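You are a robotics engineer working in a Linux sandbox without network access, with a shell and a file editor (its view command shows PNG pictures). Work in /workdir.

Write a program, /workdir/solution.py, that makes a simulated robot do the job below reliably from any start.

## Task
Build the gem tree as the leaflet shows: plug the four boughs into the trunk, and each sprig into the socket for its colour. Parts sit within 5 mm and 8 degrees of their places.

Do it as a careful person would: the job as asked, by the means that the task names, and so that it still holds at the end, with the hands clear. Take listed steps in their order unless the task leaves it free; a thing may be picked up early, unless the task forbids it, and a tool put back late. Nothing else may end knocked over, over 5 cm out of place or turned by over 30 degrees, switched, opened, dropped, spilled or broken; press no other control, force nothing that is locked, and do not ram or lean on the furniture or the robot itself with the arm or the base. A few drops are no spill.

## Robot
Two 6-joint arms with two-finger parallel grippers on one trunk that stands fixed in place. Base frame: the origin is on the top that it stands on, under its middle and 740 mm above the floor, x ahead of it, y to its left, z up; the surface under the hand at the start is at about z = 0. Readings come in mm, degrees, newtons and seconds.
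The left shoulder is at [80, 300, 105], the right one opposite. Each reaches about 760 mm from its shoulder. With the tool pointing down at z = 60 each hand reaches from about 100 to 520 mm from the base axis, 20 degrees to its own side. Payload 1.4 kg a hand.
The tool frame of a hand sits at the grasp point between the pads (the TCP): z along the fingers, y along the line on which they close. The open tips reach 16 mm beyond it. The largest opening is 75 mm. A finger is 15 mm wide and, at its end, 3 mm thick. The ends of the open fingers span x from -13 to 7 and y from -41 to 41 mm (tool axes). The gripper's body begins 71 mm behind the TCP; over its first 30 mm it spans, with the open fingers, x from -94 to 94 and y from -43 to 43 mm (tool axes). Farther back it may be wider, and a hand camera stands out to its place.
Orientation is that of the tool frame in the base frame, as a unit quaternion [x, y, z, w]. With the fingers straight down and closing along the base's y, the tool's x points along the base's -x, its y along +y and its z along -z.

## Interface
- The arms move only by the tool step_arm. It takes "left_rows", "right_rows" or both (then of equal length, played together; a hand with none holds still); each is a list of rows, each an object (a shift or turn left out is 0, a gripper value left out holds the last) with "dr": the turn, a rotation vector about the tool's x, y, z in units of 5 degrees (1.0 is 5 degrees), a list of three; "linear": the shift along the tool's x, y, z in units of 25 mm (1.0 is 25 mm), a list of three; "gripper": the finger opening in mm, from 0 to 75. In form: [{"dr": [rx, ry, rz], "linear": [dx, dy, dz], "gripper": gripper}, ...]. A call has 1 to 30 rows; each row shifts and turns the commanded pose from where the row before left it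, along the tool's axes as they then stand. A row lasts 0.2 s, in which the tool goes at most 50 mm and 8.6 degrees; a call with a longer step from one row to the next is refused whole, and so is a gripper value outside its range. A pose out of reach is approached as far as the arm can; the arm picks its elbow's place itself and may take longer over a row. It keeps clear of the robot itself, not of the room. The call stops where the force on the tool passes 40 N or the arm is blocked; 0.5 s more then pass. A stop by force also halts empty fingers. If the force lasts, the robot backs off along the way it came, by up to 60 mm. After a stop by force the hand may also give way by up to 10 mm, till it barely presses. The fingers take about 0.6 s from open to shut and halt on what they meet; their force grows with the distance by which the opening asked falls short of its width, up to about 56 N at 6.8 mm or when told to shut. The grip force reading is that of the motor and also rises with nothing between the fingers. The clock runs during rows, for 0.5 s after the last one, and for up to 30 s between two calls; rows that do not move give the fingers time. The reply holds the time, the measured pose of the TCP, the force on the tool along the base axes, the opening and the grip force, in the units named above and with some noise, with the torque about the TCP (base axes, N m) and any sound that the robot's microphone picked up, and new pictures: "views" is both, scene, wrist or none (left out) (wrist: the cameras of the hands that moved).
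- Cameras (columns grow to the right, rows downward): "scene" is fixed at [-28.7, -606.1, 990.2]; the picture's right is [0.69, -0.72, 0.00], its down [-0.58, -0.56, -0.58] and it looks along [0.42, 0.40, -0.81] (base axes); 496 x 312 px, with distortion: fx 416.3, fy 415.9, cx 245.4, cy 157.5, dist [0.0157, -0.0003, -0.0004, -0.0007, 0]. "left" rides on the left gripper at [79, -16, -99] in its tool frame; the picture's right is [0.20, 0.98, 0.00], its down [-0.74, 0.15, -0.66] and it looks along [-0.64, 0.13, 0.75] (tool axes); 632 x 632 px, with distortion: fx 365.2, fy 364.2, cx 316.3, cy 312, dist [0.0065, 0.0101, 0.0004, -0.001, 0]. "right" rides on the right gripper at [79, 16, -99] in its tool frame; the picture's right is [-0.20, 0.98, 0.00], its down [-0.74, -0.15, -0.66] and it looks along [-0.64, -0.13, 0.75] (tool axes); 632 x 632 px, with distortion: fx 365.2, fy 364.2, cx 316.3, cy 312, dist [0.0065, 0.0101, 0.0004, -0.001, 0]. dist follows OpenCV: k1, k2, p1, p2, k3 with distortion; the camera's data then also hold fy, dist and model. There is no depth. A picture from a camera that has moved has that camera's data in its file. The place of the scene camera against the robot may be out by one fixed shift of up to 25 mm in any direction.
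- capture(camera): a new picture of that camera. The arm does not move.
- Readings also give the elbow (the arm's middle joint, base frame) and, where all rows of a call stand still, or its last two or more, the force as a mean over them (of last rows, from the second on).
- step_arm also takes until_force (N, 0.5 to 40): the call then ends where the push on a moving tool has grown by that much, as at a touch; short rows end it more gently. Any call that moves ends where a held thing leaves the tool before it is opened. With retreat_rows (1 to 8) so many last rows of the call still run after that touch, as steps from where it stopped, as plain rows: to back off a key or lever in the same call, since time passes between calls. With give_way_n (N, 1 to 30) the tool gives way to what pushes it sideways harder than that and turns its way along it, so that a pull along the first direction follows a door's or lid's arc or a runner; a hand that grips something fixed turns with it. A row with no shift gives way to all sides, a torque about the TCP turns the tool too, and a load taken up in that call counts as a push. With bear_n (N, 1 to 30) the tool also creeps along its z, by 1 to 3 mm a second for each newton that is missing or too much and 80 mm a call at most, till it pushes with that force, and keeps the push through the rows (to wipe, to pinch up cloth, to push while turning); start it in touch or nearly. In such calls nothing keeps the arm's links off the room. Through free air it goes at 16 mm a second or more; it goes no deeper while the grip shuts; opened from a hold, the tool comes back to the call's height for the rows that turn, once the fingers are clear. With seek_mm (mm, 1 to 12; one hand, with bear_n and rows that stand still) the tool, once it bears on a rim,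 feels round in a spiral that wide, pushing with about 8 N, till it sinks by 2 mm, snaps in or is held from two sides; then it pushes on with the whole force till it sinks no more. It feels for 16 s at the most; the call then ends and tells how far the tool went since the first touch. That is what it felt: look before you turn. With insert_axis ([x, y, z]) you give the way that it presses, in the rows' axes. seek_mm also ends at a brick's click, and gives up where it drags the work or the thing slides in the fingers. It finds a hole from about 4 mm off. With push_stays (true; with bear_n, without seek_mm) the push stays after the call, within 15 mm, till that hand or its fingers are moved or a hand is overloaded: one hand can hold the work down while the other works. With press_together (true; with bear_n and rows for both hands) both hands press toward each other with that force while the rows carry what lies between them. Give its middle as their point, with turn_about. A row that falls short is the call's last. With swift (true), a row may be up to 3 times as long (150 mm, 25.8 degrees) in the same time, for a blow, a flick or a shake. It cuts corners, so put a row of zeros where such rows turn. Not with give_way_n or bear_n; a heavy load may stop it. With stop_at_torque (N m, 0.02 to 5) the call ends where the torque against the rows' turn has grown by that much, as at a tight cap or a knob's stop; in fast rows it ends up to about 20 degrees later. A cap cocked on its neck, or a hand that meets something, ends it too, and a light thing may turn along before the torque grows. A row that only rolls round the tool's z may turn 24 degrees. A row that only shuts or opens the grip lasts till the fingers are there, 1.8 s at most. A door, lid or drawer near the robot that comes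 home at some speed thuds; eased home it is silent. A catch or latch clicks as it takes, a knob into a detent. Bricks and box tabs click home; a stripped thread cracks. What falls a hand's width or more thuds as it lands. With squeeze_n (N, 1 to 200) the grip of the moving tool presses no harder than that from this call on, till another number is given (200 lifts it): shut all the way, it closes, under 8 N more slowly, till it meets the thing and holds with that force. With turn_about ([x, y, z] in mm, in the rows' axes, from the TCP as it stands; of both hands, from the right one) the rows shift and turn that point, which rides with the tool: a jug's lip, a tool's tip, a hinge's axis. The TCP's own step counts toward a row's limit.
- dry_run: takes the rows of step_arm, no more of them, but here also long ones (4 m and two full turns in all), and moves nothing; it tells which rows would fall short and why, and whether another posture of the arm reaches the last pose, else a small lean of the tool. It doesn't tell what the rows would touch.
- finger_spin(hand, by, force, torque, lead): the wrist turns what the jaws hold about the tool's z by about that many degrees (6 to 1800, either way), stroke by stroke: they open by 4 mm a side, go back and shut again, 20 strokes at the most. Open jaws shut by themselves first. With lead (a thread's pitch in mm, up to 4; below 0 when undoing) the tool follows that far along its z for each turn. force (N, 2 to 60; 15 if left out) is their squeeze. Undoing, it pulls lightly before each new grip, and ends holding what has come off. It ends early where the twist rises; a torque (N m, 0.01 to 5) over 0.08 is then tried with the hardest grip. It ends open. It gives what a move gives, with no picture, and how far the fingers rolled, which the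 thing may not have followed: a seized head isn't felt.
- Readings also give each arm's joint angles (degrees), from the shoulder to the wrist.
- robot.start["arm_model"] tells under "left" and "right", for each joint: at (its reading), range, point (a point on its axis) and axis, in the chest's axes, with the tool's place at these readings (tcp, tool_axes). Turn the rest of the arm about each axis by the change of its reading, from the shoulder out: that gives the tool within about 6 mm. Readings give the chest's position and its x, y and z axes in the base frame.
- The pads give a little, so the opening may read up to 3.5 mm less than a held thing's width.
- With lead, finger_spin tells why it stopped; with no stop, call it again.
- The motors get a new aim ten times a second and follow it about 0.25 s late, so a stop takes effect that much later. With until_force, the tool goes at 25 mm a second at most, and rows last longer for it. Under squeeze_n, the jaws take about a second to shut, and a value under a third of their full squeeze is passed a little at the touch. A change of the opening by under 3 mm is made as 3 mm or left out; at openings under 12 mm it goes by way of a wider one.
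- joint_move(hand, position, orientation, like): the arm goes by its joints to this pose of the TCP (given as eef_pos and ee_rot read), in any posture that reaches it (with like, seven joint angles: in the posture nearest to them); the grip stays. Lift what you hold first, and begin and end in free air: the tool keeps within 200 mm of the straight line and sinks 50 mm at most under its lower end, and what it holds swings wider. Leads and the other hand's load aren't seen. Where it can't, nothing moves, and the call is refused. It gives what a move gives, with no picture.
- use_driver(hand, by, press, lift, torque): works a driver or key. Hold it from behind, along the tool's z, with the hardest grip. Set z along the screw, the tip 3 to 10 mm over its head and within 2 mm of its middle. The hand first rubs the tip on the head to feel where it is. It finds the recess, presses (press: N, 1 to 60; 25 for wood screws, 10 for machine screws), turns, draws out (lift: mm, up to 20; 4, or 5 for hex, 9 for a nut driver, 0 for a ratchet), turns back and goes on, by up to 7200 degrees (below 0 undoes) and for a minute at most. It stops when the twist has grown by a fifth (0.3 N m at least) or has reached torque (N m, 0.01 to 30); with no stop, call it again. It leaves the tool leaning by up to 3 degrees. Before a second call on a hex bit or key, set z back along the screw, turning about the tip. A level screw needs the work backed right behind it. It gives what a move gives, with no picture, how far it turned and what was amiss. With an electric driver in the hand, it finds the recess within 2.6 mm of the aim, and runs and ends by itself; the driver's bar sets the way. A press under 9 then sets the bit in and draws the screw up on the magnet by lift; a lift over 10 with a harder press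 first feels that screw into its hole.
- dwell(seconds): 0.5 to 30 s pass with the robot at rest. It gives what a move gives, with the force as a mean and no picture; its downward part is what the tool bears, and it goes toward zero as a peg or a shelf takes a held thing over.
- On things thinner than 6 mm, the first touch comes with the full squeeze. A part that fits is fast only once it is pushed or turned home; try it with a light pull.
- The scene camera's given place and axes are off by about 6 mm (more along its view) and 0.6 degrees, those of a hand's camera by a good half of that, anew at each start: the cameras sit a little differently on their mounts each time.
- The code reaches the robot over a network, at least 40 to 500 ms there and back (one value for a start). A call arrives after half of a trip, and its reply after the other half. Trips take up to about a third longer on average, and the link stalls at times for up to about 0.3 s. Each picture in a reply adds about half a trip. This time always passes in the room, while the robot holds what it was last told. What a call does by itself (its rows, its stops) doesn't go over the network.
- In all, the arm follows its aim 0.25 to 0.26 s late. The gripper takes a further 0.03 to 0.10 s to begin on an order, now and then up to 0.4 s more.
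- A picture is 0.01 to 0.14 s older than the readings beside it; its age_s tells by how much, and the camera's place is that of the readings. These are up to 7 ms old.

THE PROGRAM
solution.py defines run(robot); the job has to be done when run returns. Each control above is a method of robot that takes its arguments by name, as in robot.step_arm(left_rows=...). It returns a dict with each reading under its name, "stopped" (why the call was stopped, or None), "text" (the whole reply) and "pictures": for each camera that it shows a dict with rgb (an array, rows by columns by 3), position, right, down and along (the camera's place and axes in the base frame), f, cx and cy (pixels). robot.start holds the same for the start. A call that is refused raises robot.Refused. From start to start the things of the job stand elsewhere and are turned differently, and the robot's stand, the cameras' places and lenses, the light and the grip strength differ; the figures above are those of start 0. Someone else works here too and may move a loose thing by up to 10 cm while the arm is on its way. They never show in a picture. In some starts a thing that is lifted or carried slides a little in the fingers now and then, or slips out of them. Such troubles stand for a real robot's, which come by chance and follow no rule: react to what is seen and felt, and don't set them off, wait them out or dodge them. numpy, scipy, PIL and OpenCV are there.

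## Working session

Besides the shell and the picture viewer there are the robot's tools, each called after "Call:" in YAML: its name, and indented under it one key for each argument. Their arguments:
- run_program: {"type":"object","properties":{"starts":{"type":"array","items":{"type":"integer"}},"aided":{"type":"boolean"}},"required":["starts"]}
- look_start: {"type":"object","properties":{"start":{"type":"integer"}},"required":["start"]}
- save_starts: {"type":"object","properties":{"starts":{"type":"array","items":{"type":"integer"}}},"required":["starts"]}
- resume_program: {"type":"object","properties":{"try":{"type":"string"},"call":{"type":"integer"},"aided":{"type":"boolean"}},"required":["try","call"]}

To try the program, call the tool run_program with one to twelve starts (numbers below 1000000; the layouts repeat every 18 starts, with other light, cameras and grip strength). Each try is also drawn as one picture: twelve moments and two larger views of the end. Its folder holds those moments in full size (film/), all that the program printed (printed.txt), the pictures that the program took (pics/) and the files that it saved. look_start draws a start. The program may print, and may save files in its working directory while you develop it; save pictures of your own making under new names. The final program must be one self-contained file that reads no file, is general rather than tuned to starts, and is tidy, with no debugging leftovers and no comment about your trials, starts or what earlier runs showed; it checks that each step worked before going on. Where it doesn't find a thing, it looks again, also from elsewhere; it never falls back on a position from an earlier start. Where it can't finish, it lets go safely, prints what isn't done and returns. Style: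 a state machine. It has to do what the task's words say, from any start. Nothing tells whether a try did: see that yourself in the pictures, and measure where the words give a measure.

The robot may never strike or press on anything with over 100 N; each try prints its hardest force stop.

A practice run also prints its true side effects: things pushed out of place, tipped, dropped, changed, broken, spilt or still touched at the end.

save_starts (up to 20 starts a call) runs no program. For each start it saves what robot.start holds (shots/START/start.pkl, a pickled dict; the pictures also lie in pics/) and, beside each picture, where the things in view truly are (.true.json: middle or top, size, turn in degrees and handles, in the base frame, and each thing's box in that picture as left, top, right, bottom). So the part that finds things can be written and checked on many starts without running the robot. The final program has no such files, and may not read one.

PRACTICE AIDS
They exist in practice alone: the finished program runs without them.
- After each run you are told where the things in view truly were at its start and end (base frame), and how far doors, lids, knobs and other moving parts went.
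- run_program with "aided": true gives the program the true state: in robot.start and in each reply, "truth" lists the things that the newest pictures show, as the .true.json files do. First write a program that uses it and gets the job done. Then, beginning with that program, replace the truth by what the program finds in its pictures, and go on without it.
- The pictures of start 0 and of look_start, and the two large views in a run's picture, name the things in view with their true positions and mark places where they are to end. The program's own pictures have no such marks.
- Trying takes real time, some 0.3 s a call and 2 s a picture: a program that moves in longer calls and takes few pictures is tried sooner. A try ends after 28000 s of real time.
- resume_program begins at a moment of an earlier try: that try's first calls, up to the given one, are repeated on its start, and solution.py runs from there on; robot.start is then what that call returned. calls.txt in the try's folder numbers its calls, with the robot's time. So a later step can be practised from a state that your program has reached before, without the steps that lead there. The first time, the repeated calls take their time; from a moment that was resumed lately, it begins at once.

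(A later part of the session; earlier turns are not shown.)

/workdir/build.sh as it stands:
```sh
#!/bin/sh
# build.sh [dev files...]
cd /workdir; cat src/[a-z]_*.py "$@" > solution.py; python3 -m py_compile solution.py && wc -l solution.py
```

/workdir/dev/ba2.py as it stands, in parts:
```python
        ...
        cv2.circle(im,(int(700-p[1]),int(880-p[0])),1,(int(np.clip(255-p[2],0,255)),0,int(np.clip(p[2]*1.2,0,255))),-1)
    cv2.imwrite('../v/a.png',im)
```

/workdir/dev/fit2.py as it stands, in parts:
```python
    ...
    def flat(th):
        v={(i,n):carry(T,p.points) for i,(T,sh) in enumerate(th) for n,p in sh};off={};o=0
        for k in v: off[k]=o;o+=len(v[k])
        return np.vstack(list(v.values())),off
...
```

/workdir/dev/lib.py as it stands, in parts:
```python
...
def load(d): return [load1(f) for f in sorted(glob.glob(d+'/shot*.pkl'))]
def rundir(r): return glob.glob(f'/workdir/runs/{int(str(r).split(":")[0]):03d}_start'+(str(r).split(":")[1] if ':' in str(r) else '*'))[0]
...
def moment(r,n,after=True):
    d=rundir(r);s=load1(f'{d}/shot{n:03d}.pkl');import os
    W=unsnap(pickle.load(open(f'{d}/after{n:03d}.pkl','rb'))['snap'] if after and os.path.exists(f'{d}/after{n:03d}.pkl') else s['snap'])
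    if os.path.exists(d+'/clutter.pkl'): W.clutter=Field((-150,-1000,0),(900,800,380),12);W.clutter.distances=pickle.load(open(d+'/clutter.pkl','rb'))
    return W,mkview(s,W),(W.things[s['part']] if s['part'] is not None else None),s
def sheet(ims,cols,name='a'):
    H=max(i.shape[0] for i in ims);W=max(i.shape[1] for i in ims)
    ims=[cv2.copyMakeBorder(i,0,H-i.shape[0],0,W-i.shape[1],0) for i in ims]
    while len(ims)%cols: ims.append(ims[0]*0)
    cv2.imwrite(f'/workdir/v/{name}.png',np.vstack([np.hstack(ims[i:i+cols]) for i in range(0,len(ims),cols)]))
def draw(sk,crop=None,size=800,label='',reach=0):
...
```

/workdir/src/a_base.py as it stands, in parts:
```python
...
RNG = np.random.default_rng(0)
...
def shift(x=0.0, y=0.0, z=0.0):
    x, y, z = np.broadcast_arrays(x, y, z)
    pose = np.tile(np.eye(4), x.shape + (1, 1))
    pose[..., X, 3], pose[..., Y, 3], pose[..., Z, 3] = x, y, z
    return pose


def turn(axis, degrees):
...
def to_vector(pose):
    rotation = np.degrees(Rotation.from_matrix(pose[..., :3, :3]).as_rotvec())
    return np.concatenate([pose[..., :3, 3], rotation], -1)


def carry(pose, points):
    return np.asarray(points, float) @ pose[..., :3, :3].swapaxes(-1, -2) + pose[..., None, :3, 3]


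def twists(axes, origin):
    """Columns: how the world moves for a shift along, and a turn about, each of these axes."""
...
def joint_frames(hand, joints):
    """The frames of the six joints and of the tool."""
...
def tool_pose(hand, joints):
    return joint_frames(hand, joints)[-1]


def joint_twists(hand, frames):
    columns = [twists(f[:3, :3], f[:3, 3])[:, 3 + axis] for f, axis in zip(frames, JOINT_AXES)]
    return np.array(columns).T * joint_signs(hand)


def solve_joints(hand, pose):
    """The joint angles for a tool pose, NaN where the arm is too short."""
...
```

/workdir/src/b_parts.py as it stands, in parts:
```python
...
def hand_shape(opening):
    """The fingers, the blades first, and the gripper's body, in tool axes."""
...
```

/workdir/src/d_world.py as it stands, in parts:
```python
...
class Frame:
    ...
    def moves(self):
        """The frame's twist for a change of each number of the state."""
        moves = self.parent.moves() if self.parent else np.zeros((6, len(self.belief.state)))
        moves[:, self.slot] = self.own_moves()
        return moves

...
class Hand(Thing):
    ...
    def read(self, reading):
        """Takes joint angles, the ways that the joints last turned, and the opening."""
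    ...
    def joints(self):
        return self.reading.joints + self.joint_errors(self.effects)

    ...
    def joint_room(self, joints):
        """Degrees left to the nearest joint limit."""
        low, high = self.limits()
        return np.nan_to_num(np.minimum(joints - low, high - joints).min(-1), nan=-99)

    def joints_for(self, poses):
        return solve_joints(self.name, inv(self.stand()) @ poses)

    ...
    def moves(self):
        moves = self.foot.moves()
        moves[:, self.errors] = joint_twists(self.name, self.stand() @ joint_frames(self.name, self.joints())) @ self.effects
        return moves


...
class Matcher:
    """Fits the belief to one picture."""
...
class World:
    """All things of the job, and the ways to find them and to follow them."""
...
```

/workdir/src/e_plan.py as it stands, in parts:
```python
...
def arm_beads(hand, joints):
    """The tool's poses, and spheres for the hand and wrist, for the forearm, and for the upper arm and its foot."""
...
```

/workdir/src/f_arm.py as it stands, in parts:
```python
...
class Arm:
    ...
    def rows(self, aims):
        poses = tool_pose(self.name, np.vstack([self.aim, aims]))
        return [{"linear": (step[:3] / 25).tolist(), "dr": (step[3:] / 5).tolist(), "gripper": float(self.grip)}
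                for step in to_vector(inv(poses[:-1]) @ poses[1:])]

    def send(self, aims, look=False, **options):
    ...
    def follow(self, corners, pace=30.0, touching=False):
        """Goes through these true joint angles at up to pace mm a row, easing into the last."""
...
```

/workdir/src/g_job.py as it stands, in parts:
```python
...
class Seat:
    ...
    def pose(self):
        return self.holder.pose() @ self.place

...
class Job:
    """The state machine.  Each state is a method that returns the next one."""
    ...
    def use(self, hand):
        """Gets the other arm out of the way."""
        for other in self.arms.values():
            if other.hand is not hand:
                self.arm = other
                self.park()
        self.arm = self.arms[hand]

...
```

View /workdir/v/a.png

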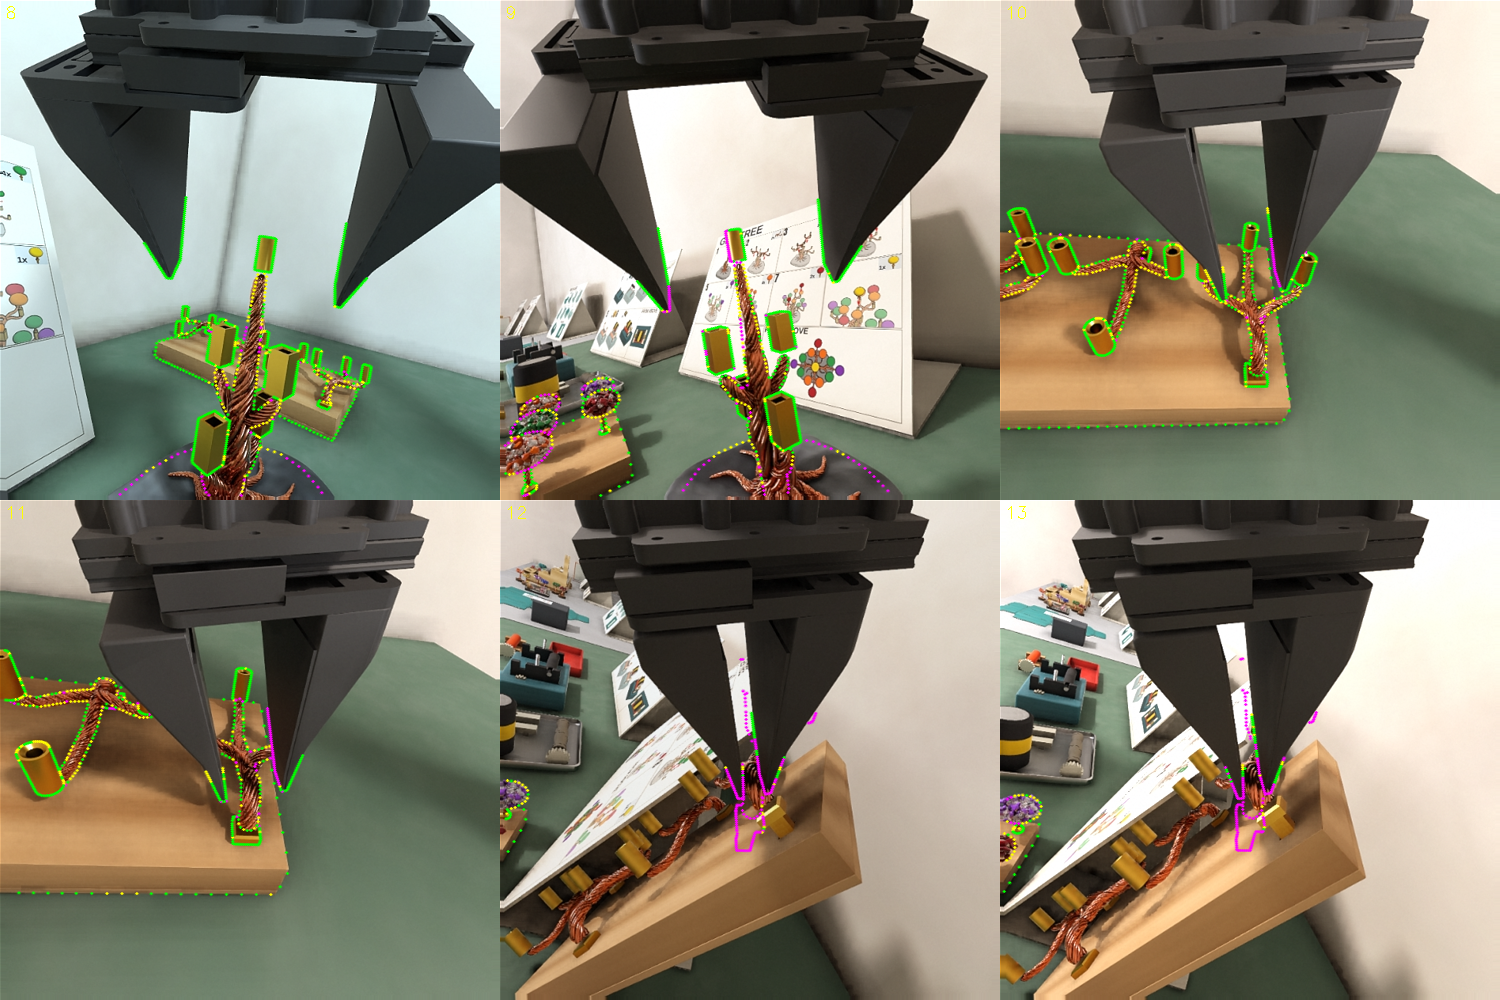

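```bash
cd /workdir/dev; cat > mv.py <<'E'
from lib import *
M=pickle.load(open(rundir(sys.argv[1])+'/moves.pkl','rb'));a,b=int(sys.argv[2]),int(sys.argv[3])
np.set_printoptions(formatter={'float':lambda x:f'{x:5.2f}'})
last={}
for i,m in enumerate(M):
    pa=last.get(m['hand'],m['aims'][0]);last[m['hand']]=m['aims'][-1]
    if a<=i<b: print(i,m['hand'][0],m['state'][:5],len(m['aims']),'daim',np.clip(m['aims'][-1]-pa,-9,9),'moved',np.clip(m['after']-m['before'],-9,9),'lag',m['aims'][-1]-m['after'])
print(M[min(b,len(M))-1]['lag'].T)
E
python3 mv.py 8 0 40 | grep -v " l "
```

```text
0 r surve 14 daim [-0.91 -9.00  9.00 -3.69 -0.15 -1.21] moved [-0.89 -9.00  9.00 -2.50 -0.10 -0.90] lag [-0.04 -0.60  0.79  0.13 -0.09 -0.33]
2 r surve 11 daim [-9.00  1.39  0.19 -1.24  1.10  0.00] moved [-9.00  0.68  0.56 -0.43  1.38  0.00] lag [-0.51  0.11  0.43 -0.68 -0.37 -0.33]
3 r surve 2 daim [ 0.00  0.00  0.00  0.00  0.00  0.00] moved [-0.05  0.01  0.01  0.00 -0.04  0.01] lag [-0.45  0.10  0.42 -0.68 -0.33 -0.34]
4 r surve 11 daim [ 9.00 -1.36 -1.55  0.00 -0.79  0.00] moved [ 9.00 -1.16 -1.16 -0.49 -1.62 -1.02] lag [ 0.69 -0.10  0.03 -0.18  0.50  0.68]
5 r surve 2 daim [ 0.00  0.00  0.00  0.00  0.00  0.00] moved [ 0.00  0.00  0.00  0.00  0.00  0.00] lag [ 0.69 -0.10  0.03 -0.18  0.50  0.68]
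6 r surve 11 daim [ 9.00  0.99  1.32  0.87  0.07  0.65] moved [ 9.00  0.71  1.21  0.70  0.38  1.11] lag [ 0.34  0.18  0.14 -0.00  0.20  0.22]
7 r surve 2 daim [ 0.00  0.00  0.00  0.00  0.00  0.00] moved [ 0.07  0.03  0.05  0.01 -0.08 -0.01] lag [ 0.27  0.15  0.09 -0.02  0.27  0.23]
8 r surve 11 daim [ 9.00 -0.63 -0.75 -0.94  0.25  0.00] moved [ 9.00 -0.55 -0.07 -0.61  0.43  0.12] lag [ 0.28  0.07 -0.59 -0.35  0.10  0.11]
9 r surve 2 daim [ 0.00  0.00  0.00  0.00  0.00  0.00] moved [-0.01 -0.01 -0.01 -0.01  0.01 -0.00] lag [ 0.29  0.07 -0.57 -0.34  0.09  0.11]
10 r surve 17 daim [-9.00  0.68 -0.37  0.97  0.00 -0.68] moved [-9.00  0.45 -0.76  0.38  0.16 -0.72] lag [ 0.28  0.31 -0.18  0.25 -0.07  0.14]
18 r study 14 daim [-9.00 -9.00 -6.26  1.98  0.66  5.66] moved [-9.00 -9.00 -6.46  2.21  0.39  5.40] lag [ 0.21 -0.34  0.02  0.02  0.20  0.40]
22 r study 23 daim [ 9.00  9.00  9.00 -9.00 -9.00 -9.00] moved [ 9.00  9.00  9.00 -9.00 -9.00 -9.00] lag [-0.09  0.36  0.21 -0.29 -0.70 -0.61]
23 r study 2 daim [ 0.00  0.00  0.00  0.00  0.00  0.00] moved [-0.02  0.02  0.05 -0.06  0.01  0.09] lag [-0.07  0.34  0.16 -0.23 -0.71 -0.70]
24 r reach 33 daim [-9.00  9.00 -9.00  9.00  9.00  9.00] moved [-9.00  9.00 -9.00  9.00  9.00  9.00] lag [-0.17  0.86 -1.02  0.54  0.43  0.58]
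25 r reach 2 daim [ 0.00  0.00  0.00  0.00  0.00  0.00] moved [ 0.00 -0.01 -0.01 -0.01 -0.00  0.00] lag [-0.18  0.87 -1.00  0.55  0.43  0.58]
26 r grasp 5 daim [-0.06  0.66  4.96 -2.94  0.92  0.46] moved [-0.06  0.48  4.09 -2.30  0.93  0.60] lag [-0.17  1.04 -0.13 -0.09  0.42  0.44]
27 r grasp 5 daim [ 0.00  0.92  4.64 -5.18  0.06  0.00] moved [-0.06  1.02  4.70 -5.22  0.18  0.11] lag [-0.11  0.94 -0.18 -0.05  0.31  0.33]
28 r grasp 2 daim [ 0.00  0.00  0.00  0.00  0.00  0.00] moved [ 0.01  0.04 -0.01  0.03 -0.01 -0.01] lag [-0.12  0.89 -0.17 -0.08  0.31  0.34]
29 r grasp 2 daim [-0.10  0.21  0.64 -0.86 -0.05 -0.73] moved [-0.07  0.15  0.35 -0.49  0.04 -0.10] lag [-0.15  0.95  0.13 -0.45  0.22 -0.29]
30 r grasp 1 daim [ 0.00  0.00  0.22 -0.29 -0.21 -0.22] moved [-0.01  0.02  0.59 -0.62 -0.05 -0.39] lag [-0.15  0.94 -0.25 -0.11  0.05 -0.12]
31 r grasp 1 daim [ 0.00  0.00 -0.73  0.69 -0.16  0.00] moved [-0.02  0.06 -0.18  0.36  0.01 -0.01] lag [-0.13  0.88 -0.80  0.22 -0.11 -0.11]
32 r grasp 2 daim [ 0.45 -0.49 -0.04 -0.64 -0.16  0.00] moved [ 0.29  0.02 -0.25 -0.36 -0.09  0.01] lag [ 0.04  0.37 -0.59 -0.07 -0.18 -0.12]
33 r grasp 2 daim [-0.46 -0.20  0.66  0.62 -0.09  0.00] moved [-0.31 -0.01  0.01  0.13 -0.10 -0.00] lag [-0.11  0.19  0.06  0.43 -0.18 -0.12]
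34 r grasp 1 daim [ 0.45 -0.15  0.09  0.02  0.00  0.00] moved [ 0.33 -0.05  0.23 -0.01  0.09  0.00] lag [ 0.01  0.09 -0.08  0.46 -0.26 -0.12]
35 r grasp 7 daim [ 0.00  0.00  0.00  0.00  0.00  0.00] moved [ 0.19 -0.35 -0.05  0.09 -1.00  0.80] lag [-0.18  0.44 -0.03  0.36  0.73 -0.92]
36 r grasp 6 daim [ 0.25 -1.25 -5.65  6.02  0.00  0.00] moved [-0.00  0.12 -4.59  4.80  1.10 -0.40] lag [ 0.08 -0.93 -1.09  1.59 -0.37 -0.52]
37 r bring 36 daim [ 9.00  6.16 -9.00  1.74 -9.00 -9.00] moved [ 9.00  6.51 -9.00  5.03 -9.00 -9.00] lag [ 0.79 -1.27 -1.87 -1.70 -2.01 -1.21]
38 r bring 2 daim [ 0.00  0.00  0.00  0.00  0.00  0.00] moved [ 0.00 -0.03  0.06 -0.03  0.00 -0.00] lag [ 0.79 -1.24 -1.93 -1.67 -2.01 -1.21]
39 r bring 5 daim [ 0.84 -2.05 -1.07 -1.84 -1.86 -0.92] moved [ 0.82 -0.85  0.51 -0.62 -2.11 -0.80] lag [ 0.81 -2.43 -3.51 -2.89 -1.76 -1.33]
[[ 0.63 -1.65 -1.37 -0.76 -1.88 -0.88]
 [ 0.00  0.07 -0.02 -1.12 -0.50  0.00]
 [ 0.10  0.08  0.33  0.26 -0.03  0.28]]
```

```bash
cd /workdir; cat > dev/e7.py <<'E'
import pickle
def run(robot):
    J=Job(robot);a=J.arm;h=a.hand;R=[];start=h.pose()
    a.follow([*h.joints_for(np.array([shift(z=l)@start@turn(Y,-t) for l,t in((25,3),(75,15),(120,26))])),[0,-5,75,72,95,10]])
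    def go(aims,tag):
        a.send(np.array(aims));R.append((tag,np.array(aims),a.joints.copy(),a.force.copy(),np.array(a.reply['right_wrist_torque'])))
    q=a.aim.copy()
    for d in [.12]*12+[-.12]*20+[.12]*14: go([a.aim+d],'step')
    for k in range(16):
        g=q+RNG.normal(0,1,6);w=RNG.choice([-1,1],6)
        go([g+w*x for x in(1.2,-1,.8,-.6,.45,-.3,.15,0)],'dither')
    for k in range(16):
        g=q+RNG.normal(0,1,6);w=RNG.choice([-1,1],6);go([g+2.5*w],'pre')
        go([g+w*x for x in np.linspace(2.5,0,13)[1:]],'slow')
    for k in range(16):
        g=q+RNG.normal(0,1,6);w=RNG.choice([-1,1],6);go([g+2.5*w],'pre')
        go([g+w*x for x in np.linspace(2.5,0,4)[1:]],'fast')
    go([q],'pre');D=[]
    while len(D)<110:
        r,z,az,p,sp=RNG.uniform([70,45,-60,0,-180],[260,230,90,50,180]);P=shift(60,-300)@turn(Z,az)@shift(r,0,z)@turn(Z,sp)@turn(Y,180-p)
        j=solve_joints('right',P)
        if h.joint_room(j)<3: continue
        tools,body,fore,upper=arm_beads(h,j[None]);own=(cdist(body[0,:,:3],upper[0,:,:3])-body[0,:,3:]-upper[0,:,3]).min()
        if not -45<own<25: continue
        try: t=robot.dry_run(right_rows=a.rows(np.linspace(a.aim,j,9)[1:]))['text']
        except robot.Refused as e: t='REF '+str(e)
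        D.append((j,own,t))
    pickle.dump((R,D),open('id.pkl','wb'))
E
./build.sh dev/e7.py
```

```text
1643 solution.py
```

Call:
run_program:
  starts: [0]

```text
start 0: the program crashed; ended at 59 s after 57 calls; force stops 0; side effects: none; picture: runs/009_start0/film.png
truly, at the start (base frame, mm): copper trunk on its stone middle [401.0, -200.0, 100.0], turned -106.0 degrees; long copper bough middle [362.0, -435.0, 36.0], turned -97.0 degrees; long copper bough middle [525.0, -455.0, 36.0], turned -97.0 degrees; short copper bough middle [443.0, -447.0, 37.0], turned 83.0 degrees; short copper bough middle [606.0, -467.0, 37.0], turned 83.0 degrees; yellow citrine sprig middle [246.0, 62.0, 36.0], turned -102.0 degrees; purple amethyst sprig middle [126.0, 87.0, 36.0], turned -102.0 degrees; green aventurine sprig middle [305.0, 50.0, 36.0], turned -102.0 degrees; green aventurine sprig middle [174.0, 16.0, 36.0], turned -102.0 degrees; purple amethyst sprig middle [377.0, 96.0, 36.0], turned -102.0 degrees; green aventurine sprig middle [198.0, 134.0, 36.0], turned -102.0 degrees; green aventurine sprig middle [233.0, 4.0, 36.0], turned -102.0 degrees; red garnet sprig middle [365.0, 37.0, 36.0], turned -102.0 degrees; orange carnelian sprig middle [114.0, 29.0, 36.0], turned -102.0 degrees; orange carnelian sprig middle [318.0, 109.0, 36.0], turned -102.0 degrees; red garnet sprig middle [186.0, 75.0, 36.0], turned -102.0 degrees
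truly, at the end (base frame, mm): copper trunk on its stone middle [401.0, -200.0, 100.0], turned -106.0 degrees; long copper bough middle [362.0, -435.0, 36.0], turned -97.0 degrees; long copper bough middle [525.0, -455.0, 36.0], turned -97.0 degrees; short copper bough middle [443.0, -447.0, 37.0], turned 83.0 degrees; short copper bough middle [606.0, -467.0, 37.0], turned 83.0 degrees; yellow citrine sprig middle [246.0, 62.0, 36.0], turned -102.0 degrees; purple amethyst sprig middle [126.0, 87.0, 36.0], turned -102.0 degrees; green aventurine sprig middle [305.0, 50.0, 36.0], turned -102.0 degrees; green aventurine sprig middle [174.0, 16.0, 36.0], turned -102.0 degrees; purple amethyst sprig middle [377.0, 96.0, 36.0], turned -102.0 degrees; green aventurine sprig middle [198.0, 134.0, 36.0], turned -102.0 degrees; orange carnelian sprig middle [114.0, 29.0, 36.0], turned -102.0 degrees; orange carnelian sprig middle [318.0, 109.0, 36.0], turned -102.0 degrees; red garnet sprig middle [186.0, 75.0, 36.0], turned -102.0 degrees; orange carnelian sprig middle [258.0, 121.0, 36.0], turned -102.0 degrees; tumbler barrel middle [331.0, 263.0, 46.0], turned -41.0 degrees
Traceback (most recent call last):
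  File "solution.py", line 1626, in run
    go([g+w*x for x in(1.2,-1,.8,-.6,.45,-.3,.15,0)],'dither')
    ~~^^^^^^^^^^^^^^^^^^^^^^^^^^^^^^^^^^^^^^^^^^^^^^^^^^^^^^^^
  File "solution.py", line 1621, in go
    a.send(np.array(aims));R.append((tag,np.array(aims),a.joints.copy(),a.force.copy(),np.array(a.reply['right_wrist_torque'])))
    ~~~~~~^^^^^^^^^^^^^^^^
  File "solution.py", line 1240, in send
    self.take(self.robot.step_arm(**{f"{self.name}_rows": self.rows(part)}, **options))
              ~~~~~~~~~~~~~~~~~~~^^^^^^^^^^^^^^^^^^^^^^^^^^^^^^^^^^^^^^^^^^^^^^^^^^^^^
Refused: row 2 steps farther than a row can; nothing moved
```

```bash
cd /workdir; sed -i 's/RNG.normal(0,1,6)/RNG.uniform(-.7,.7,6)/g; s/w=RNG.choice(\[-1,1\],6)/w=RNG.choice([-1,1],6);w[3]=-w[2]/g; s/(1.2,-1,.8,-.6,.45,-.3,.15,0)/(1,-.8,.65,-.5,.4,-.3,.15,0)/; s/go(\[g+2.5\*w\],/go(np.linspace(a.aim,g+2.5*w,4)[1:],/g; s/go(\[q\],/go(np.linspace(a.aim,q,3)[1:],/' dev/e7.py; ./build.sh dev/e7.py
```

```text
1643 solution.py
```

Call:
run_program:
  starts: [0]

```text
start 0: the program ran to its end; ended at 191 s after 238 calls; force stops 0; side effects: none; picture: runs/010_start0/film.png
truly, at the start (base frame, mm): copper trunk on its stone middle [401.0, -200.0, 100.0], turned -106.0 degrees; long copper bough middle [362.0, -435.0, 36.0], turned -97.0 degrees; long copper bough middle [525.0, -455.0, 36.0], turned -97.0 degrees; short copper bough middle [443.0, -447.0, 37.0], turned 83.0 degrees; short copper bough middle [606.0, -467.0, 37.0], turned 83.0 degrees; yellow citrine sprig middle [246.0, 62.0, 36.0], turned -102.0 degrees; purple amethyst sprig middle [126.0, 87.0, 36.0], turned -102.0 degrees; green aventurine sprig middle [305.0, 50.0, 36.0], turned -102.0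 degrees; green aventurine sprig middle [174.0, 16.0, 36.0], turned -102.0 degrees; purple amethyst sprig middle [377.0, 96.0, 36.0], turned -102.0 degrees; green aventurine sprig middle [198.0, 134.0, 36.0], turned -102.0 degrees; green aventurine sprig middle [233.0, 4.0, 36.0], turned -102.0 degrees; red garnet sprig middle [365.0, 37.0, 36.0], turned -102.0 degrees; orange carnelian sprig middle [114.0, 29.0, 36.0], turned -102.0 degrees; orange carnelian sprig middle [318.0, 109.0, 36.0], turned -102.0 degrees; red garnet sprig middle [186.0, 75.0, 36.0], turned -102.0 degrees
truly, at the end (base frame, mm): copper trunk on its stone middle [401.0, -200.0, 100.0], turned -106.0 degrees; long copper bough middle [362.0, -435.0, 36.0], turned -97.0 degrees; long copper bough middle [525.0, -455.0, 36.0], turned -97.0 degrees; short copper bough middle [443.0, -447.0, 37.0], turned 83.0 degrees; short copper bough middle [606.0, -467.0, 37.0], turned 83.0 degrees; yellow citrine sprig middle [246.0, 62.0, 36.0], turned -102.0 degrees; purple amethyst sprig middle [126.0, 87.0, 36.0], turned -102.0 degrees; green aventurine sprig middle [305.0, 50.0, 36.0], turned -102.0 degrees; green aventurine sprig middle [174.0, 16.0, 36.0], turned -102.0 degrees; purple amethyst sprig middle [377.0, 96.0, 36.0], turned -102.0 degrees; green aventurine sprig middle [198.0, 134.0, 36.0], turned -102.0 degrees; orange carnelian sprig middle [114.0, 29.0, 36.0], turned -102.0 degrees; orange carnelian sprig middle [318.0, 109.0, 36.0], turned -102.0 degrees; red garnet sprig middle [186.0, 75.0, 36.0], turned -102.0 degrees; orange carnelian sprig middle [258.0, 121.0, 36.0], turned -102.0 degrees; tumbler barrel middle [331.0, 263.0, 46.0], turned -41.0 degrees
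```

```bash
cd /workdir/dev; cat > t.py <<'E'
from lib import *
import matplotlib;matplotlib.use('Agg');import matplotlib.pyplot as plt
R,D=pickle.load(open(rundir(10)+'/id.pkl','rb'))
f,ax=plt.subplots(2,3,figsize=(13,7))
S=[r for r in R if r[0]=='step'];A=np.array([r[1][-1] for r in S]);J=np.array([r[2] for r in S])
for k in range(6): ax.flat[k].plot(A[:,k],J[:,k]-A[:,k],'.-');ax.flat[k].plot(A[0,k],J[0,k]-A[0,k],'ro')
plt.tight_layout();plt.savefig('../v/a.png',dpi=90)
for tag in('dither','slow','fast'):
    S=[r for r in R if r[0]==tag];lag=np.array([r[1][-1]-r[2] for r in S]);w=np.array([np.sign(r[1][-1]-r[1][-2]) for r in S])
    c=np.array([np.linalg.lstsq(np.c_[np.ones(16),w[:,k]],lag[:,k])[0] for k in range(6)]);print(tag,'rest',c[:,0],'band',c[:,1],'res',(lag-c[:,0]-w*c[:,1]).std(0))
for j,o,t in sorted(D,key=lambda d:d[1])[::6]: print(round(o),j.round(),t[:150].replace('\n',' '))
E
python3 t.py
```

```text
Traceback (most recent call last):
  File "/workdir/dev/t.py", line 2, in <module>
    import matplotlib;matplotlib.use('Agg');import matplotlib.pyplot as plt
    ^^^^^^^^^^^^^^^^^
ModuleNotFoundError: No module named 'matplotlib'
```

```bash
cd /workdir/dev; cat >> lib.py <<'E'
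def plot(series,w=480,h=300,label=''):
    im=np.full((h,w,3),255,np.uint8);P=np.vstack([np.c_[x,y] for x,y in series]);lo,hi=P.min(0),P.max(0)+1e-9
    for (x,y),c in zip(series,[(200,0,0),(0,0,220),(0,150,0),(0,0,0)]*3):
        q=((np.c_[x,y]-lo)/(hi-lo)*[w-30,30-h]+[15,h-15]).astype(np.int32);cv2.polylines(im,[q],False,c,1,cv2.LINE_AA)
        for p in q: cv2.circle(im,tuple(int(v) for v in p),2,c,-1)
    cv2.putText(im,f'{label} x {lo[0]:.1f}..{hi[0]:.1f} y {lo[1]:.2f}..{hi[1]:.2f}',(5,12),0,.45,(0,0,0));return im
E
python3 - <<'E'
s=open('t.py').read().split('\n')
s=[l for l in s if 'matplotlib' not in l and 'plt.' not in l]
s=[l if 'ax.flat' not in l else "sheet([plot([(A[:,k],A[:,k]-J[:,k])],label=f'J{k+1} lag vs aim') for k in range(6)],3)" for l in s]
open('t.py','w').write('\n'.join(s))
E
python3 t.py
```

```text
dither rest [-0.03  0.05 -0.14 -0.09 -0.05 -0.07] band [0.03 0.   0.12 0.   0.01 0.01] res [0.12 0.17 0.25 0.16 0.1  0.1 ]
slow rest [-0.05 -0.05  0.03 -0.15 -0.11 -0.04] band [0.19 0.45 0.3  0.43 0.35 0.37] res [0.15 0.18 0.28 0.23 0.15 0.13]
fast rest [ 0.15 -0.13  0.29 -0.3  -0.05  0.07] band [0.24 0.47 0.47 0.57 0.46 0.43] res [0.21 0.22 0.4  0.29 0.13 0.13]
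-39 [ 45. -54. 148.  58.  79. -19.] right hand would fall short: row 7, 8 (row 7: the arm would meet the robot's body; short by 23.0 mm and 5.0 degrees; no clear posture reaches the last
-32 [ 37. -55. 145.  57.  89.  -2.] right hand would fall short: row 7, 8 (row 7: the arm would meet the robot's body; short by 10.0 mm and 2.0 degrees; no clear posture reaches the last
-26 [ 73. -62. 145.  64.  98.  12.] right hand would fall short: row 8 (row 8: the arm would meet the robot's body; short by 40.0 mm and 8.0 degrees; no clear posture reaches the last po
-23 [ 42. -51. 138.  69.  91.   2.] right hand would fall short: row 8 (row 8: the arm would meet the robot's body; short by 27.0 mm and 5.0 degrees; no clear posture reaches the last po
-19 [ 42. -48. 147.  52.  65. -37.] right hand would fall short: row 8 (row 8: the arm would meet the robot's body; short by 38.0 mm and 10.0 degrees; no clear posture reaches the last p
-16 [ 36. -52. 143.  66.  73. -35.] right hand would fall short: row 8 (row 8: the arm would meet the robot's body; short by 42.0 mm and 10.0 degrees; no clear posture reaches the last p
-12 [-21. -55. 142.  65.  99.  17.] right hand would fall short: row 8 (row 8: the arm would meet the robot's body; short by 12.0 mm and 1.0 degrees; no clear posture reaches the last po
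-10 [ 18. -46. 150.  57.  98.  21.] right hand would fall short: row 8 (row 8: the arm would meet the robot's body; short by 29.0 mm and 2.0 degrees; no clear posture reaches the last po
-3 [ 46. -53. 138.  73.  68. -43.] right hand would fall short: row 8 (row 8: the arm would meet the robot's body; short by 13.0 mm and 4.0 degrees; no clear posture reaches the last po
1 [-24. -39. 147.  73.  89. -99.] right hand would fall short: row 8 (row 8: the arm would meet the robot's body; short by 29.0 mm and 8.0 degrees; no clear posture reaches the last po
3 [-14. -56. 146.  64. 113.  39.] every row is in reach
6 [ 64. -43. 146.  83. 139.  98.] right hand would fall short: row 8 (row 8: the arm would meet the robot's body; short by 14.0 mm and 3.0 degrees; no clear posture reaches the last po
9 [ 83. -46. 131.  77.  95.  17.] every row is in reach
11 [ 66. -40. 138.  81.  88. -38.] right hand would fall short: row 8 (row 8: the arm would meet the robot's body; short by 30.0 mm and 12.0 degrees; no clear posture reaches the last p
13 [ 39. -34. 126.  70.  90.  -0.] every row is in reach
16 [ 43. -15. 126.  67.  90. -11.] every row is in reach
19 [ -0. -45. 136.  75.  73. -49.] every row is in reach
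22 [-22. -35. 141.  72. 101.  81.] right hand would fall short: row 8 (row 8: the arm would meet the robot's body; short by 12.0 mm and 3.0 degrees; no clear posture reaches the last po
25 [  10.  -32.  139.   81.   58. -105.] right hand would fall short: row 8 (row 8: the arm would meet the robot's body; short by 12.0 mm and 5.0 degrees; no clear posture reaches the last po
```

View /workdir/v/a.png

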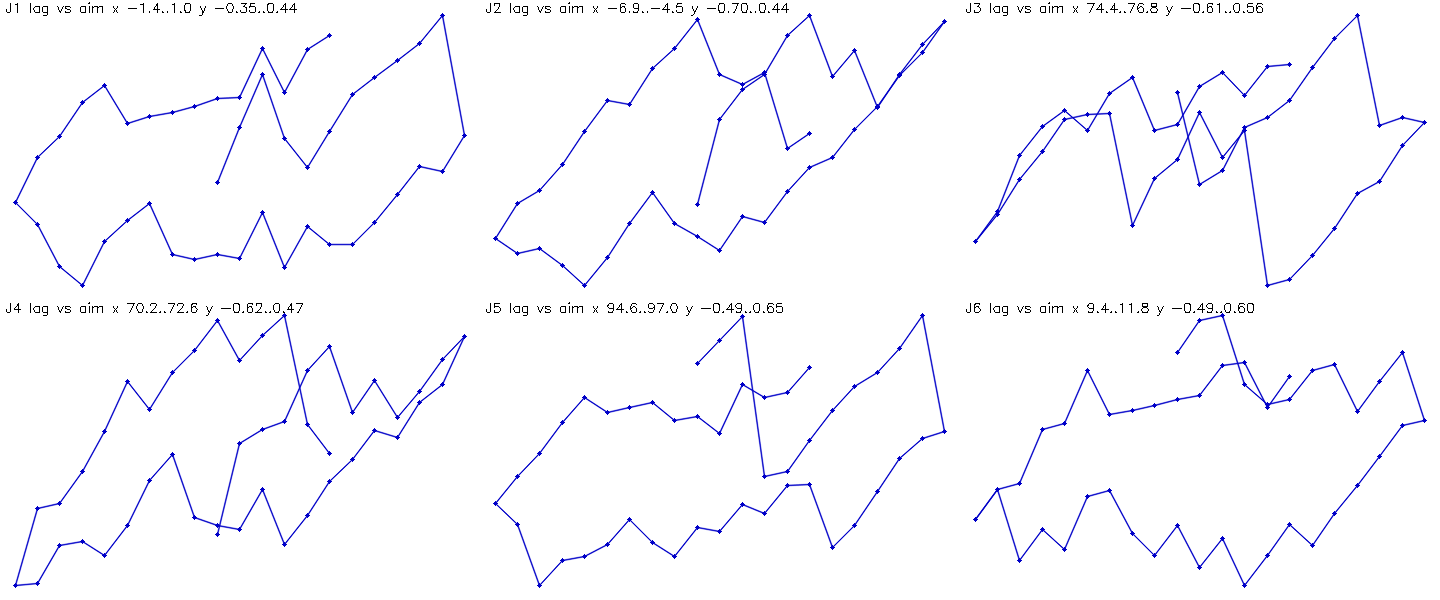

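```bash
cd /workdir/dev; cat > t.py <<'E'
from lib import *
R,D=pickle.load(open(rundir(10)+'/id.pkl','rb'))
for tag in('dither','slow','fast'):
    S=[r for r in R if r[0]==tag];A=np.array([r[1][-1] for r in S]);J=np.array([r[2] for r in S]);lag=A-J;w=np.array([np.sign(r[1][-1]-r[1][-2]) for r in S])
    c=np.array([np.linalg.lstsq(np.c_[np.ones(16),w[:,k]],lag[:,k])[0] for k in range(6)]);P=A-w*c[:,1]
    a,b=tool_pose('right',P),tool_pose('right',J);e=np.c_[b[:,:3,3]-a[:,:3,3],to_vector(b@inv(a))[:,3:]]
    print(tag,'mean',e.mean(0),'std',e.std(0),'autocorr',np.array([np.corrcoef(e[1:,k],e[:-1,k])[0,1] for k in range(6)]))
    if tag=='dither': print(e[:,:3].T.round(1))
S=[r for r in R if r[0]=='step'];A=np.array([r[1][-1] for r in S]);J=np.array([r[2] for r in S]);F=np.array([np.r_[r[3],r[4]] for r in S])
print(np.diff(J,axis=0).T.round(1)[:,:26])
T=np.array([np.degrees(1)*((inv(twists(np.eye(3),(fr:=joint_frames('right',j))[-1][:3,3]))@joint_twists('right',fr)).T@(f*[1e-3,1e-3,1e-3,np.pi/180,np.pi/180,np.pi/180])) for j,f in zip(J,F)])
print('k Nm/deg',[np.polyfit((A-J)[:,k],T[:,k],1)[0].round(3) for k in range(6)],[np.corrcoef((A-J)[:,k],T[:,k])[0,1].round(2) for k in range(6)])
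W=World();h=W.hands['right'];h.read(SimpleNamespace(joints=J[0],ways=np.zeros(6),opening=75));h.stand=lambda:np.eye(4)
rows=[]
for j,o,t in D:
    tools,body,fore,upper=arm_beads(h,j[None]);cor=carry(tools[0],np.vstack([p.points for p in hand_shape(75)[:8]]))
    g=cdist(body[0,:,:3],upper[0,:,:3])-body[0,:,3:]-upper[0,:,3];i,k=np.unravel_index(g.argmin(),g.shape)
    rows.append((o,(cdist(cor,upper[0,:,:3])-upper[0,:,3]).min(),(np.hypot(cor[:,0]-60,cor[:,1]+300)).min(),i,k,'reach' in t[:30]))
for r in sorted(rows,key=lambda r:min(r[:2])):
    if min(r[:2])>-12: print('%d/%d/%d,%d-%d%s'%(*r[:5],' ok' if r[5] else ' NO'),end='; ')
E
python3 t.py
```

```text
dither mean [-0.63  0.08 -0.72  0.01  0.17 -0.06] std [0.79 0.63 1.23 0.08 0.22 0.12] autocorr [-0.21  0.35  0.19 -0.07  0.1   0.18]
[[-1.5 -0.3  0.  -0.1 -2.2 -0.4 -1.3 -0.9 -1.   0.  -2.1  0.   0.5 -0.3 -0.6  0. ]
 [-0.7 -0.4 -0.6 -0.2  0.7  1.3  0.5  0.3 -0.1 -1.   0.1 -0.5  0.4  0.8 -0.1  0.9]
 [-1.9 -3.3  0.2 -0.2  0.3 -0.4 -0.4 -1.5 -0.  -1.1 -1.4 -1.8 -1.5 -1.1  2.4 -0.1]]
slow mean [-0.36  0.01 -0.37 -0.05  0.16 -0.05] std [0.62 0.65 0.75 0.11 0.14 0.07] autocorr [ 0.    0.26 -0.09 -0.3   0.57 -0.36]
fast mean [-0.38 -1.05  0.35 -0.09  0.15 -0.13] std [0.57 1.01 0.98 0.09 0.14 0.14] autocorr [ 0.04  0.18 -0.36  0.01 -0.27  0.23]
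[[-0.  -0.   0.3  0.2  0.   0.   0.1  0.1  0.1  0.   0.5 -0.  -0.1 -0.  -0.  -0.1 -0.1 -0.2 -0.  -0.3  0.  -0.1 -0.1 -0.1 -0.3 -0.1]
 [-0.2 -0.   0.1 -0.   0.   0.4  0.   0.4 -0.  -0.   0.   0.  -0.   0.  -0.   0.  -0.1 -0.   0.  -0.1  0.  -0.2 -0.2 -0.3  0.   0. ]
 [ 0.5  0.1 -0.1  0.1  0.  -0.  -0.   0.   0.6  0.1  0.1 -0.   0.  -0.1  0.  -0.  -0.  -0.1 -0.8 -0.  -0.3  0.1 -0.   0.1 -0.6 -0.1]
 [-0.2  0.1  0.1 -0.1  0.   0.4 -0.   0.3  0.  -0.   0.   0.1 -0.   0.  -0.1 -0.  -0.   0.  -0.  -0.3  0.  -0.1 -0.2 -0.4 -0.   0.1]
 [ 0.   0.   0.8  0.1 -0.  -0.   0.   0.1  0.  -0.   0.6 -0.1 -0.   0.   0.  -0.  -0.4 -0.1  0.  -0.2 -0.  -0.1  0.  -0.2 -0.2 -0. ]
 [-0.   0.1  0.4  0.2  0.1  0.   0.1  0.3 -0.   0.   0.4 -0.1  0.  -0.  -0.   0.  -0.2  0.   0.  -0.3 -0.  -0.3 -0.  -0.2 -0.3 -0.1]]
k Nm/deg [np.float64(-0.196), np.float64(-0.105), np.float64(-0.078), np.float64(-0.032), np.float64(0.087), np.float64(-0.048)] [np.float64(-0.29), np.float64(-0.17), np.float64(-0.07), np.float64(-0.05), np.float64(0.32), np.float64(-0.41)]
13/-11/51,3-0 NO; -11/32/85,5-1 NO; -11/56/119,5-8 NO; -10/51/115,5-0 NO; -10/69/130,5-0 NO; 0/-10/51,2-0 NO; -10/23/59,5-0 NO; -10/5/60,2-0 NO; -10/29/92,5-0 NO; -9/25/73,5-2 ok; -7/35/73,5-1 NO; -5/83/135,5-0 NO; 22/-4/56,3-0 NO; 24/-4/53,3-0 NO; 11/-4/54,5-2 NO; -3/52/102,5-1 ok; -3/24/65,5-1 NO; -2/-2/55,5-2 NO; 22/-2/53,2-0 NO; -2/36/70,5-1 NO; -1/38/68,5-3 ok; 0/42/101,5-2 ok; 14/1/62,3-0 NO; 5/2/42,2-0 NO; 2/85/149,5-1 ok; 3/92/155,5-8 NO; 3/22/76,5-0 ok; 3/28/59,5-1 ok; 3/67/70,5-2 ok; 3/44/60,5-2 ok; 20/5/66,3-0 ok; 16/6/57,2-0 ok; 6/15/77,5-1 ok; 7/46/105,5-2 ok; 7/45/99,5-1 ok; 7/94/141,5-1 ok; 7/81/143,5-1 ok; 9/30/76,5-2 ok; 9/62/71,5-2 ok; 9/33/57,5-2 ok; 10/57/81,5-3 ok; 10/20/60,5-0 ok; 11/75/137,5-1 ok; 11/53/101,5-2 ok; 11/44/69,5-1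 ok; 12/83/146,5-2 ok; 12/96/151,5-1 ok; 12/87/135,5-2 ok; 22/13/73,5-1 ok; 19/14/57,5-1 ok; 14/87/121,5-1 ok; 15/40/99,5-0 ok; 16/90/153,5-1 ok; 16/30/87,5-2 ok; 16/112/171,5-1 ok; 18/104/168,5-1 ok; 18/59/111,5-1 ok; 20/85/116,5-2 ok; 21/121/183,5-0 ok; 21/69/112,5-0 ok; 21/49/95,5-0 ok; 22/111/176,5-0 ok; 23/100/146,5-2 ok; 24/98/98,5-2 ok; 24/100/97,5-2 ok; 
```

```bash
cd /workdir/dev; cat > t.py <<'E'
from lib import *
M=pickle.load(open(rundir(8)+'/moves.pkl','rb'));m=M[35]
print(to_vector(inv(tool_pose('right',m['before']))@tool_pose('right',m['after'])))
W,v,p,s=moment(8,11);print(to_vector(inv(p.pose())@v.hand.pose()));print((inv(p.pose())@v.hand.pose()).round(2))
S=load('../runs/006_start12')
ims=[]
for i in (14,16,17,19): ims.append(cv2.resize(S[i]['pic']['rgb'][::-1,::-1,::-1][250:470,200:420],(400,400),interpolation=cv2.INTER_CUBIC))
for n in (10,11):
    W,v,p,s=moment(8,n);sk=Matcher(v,W.things).draw();ims.append(draw(sk,(190,110,220),400,'',4));sk.pixels=sk.pixels[:0];ims.append(draw(sk,(190,110,220),400))
sheet(ims,4)
E
python3 t.py
```

```text
[ 3.47  1.21 -3.05 -0.56  0.84  0.68]
[ 12.34   1.12  29.57 -11.83 168.36 -16.94]
[[-0.97 -0.12  0.19 12.34]
 [-0.16  0.97 -0.18  1.12]
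 [-0.16 -0.21 -0.96 29.57]
 [ 0.    0.    0.    1.  ]]
```

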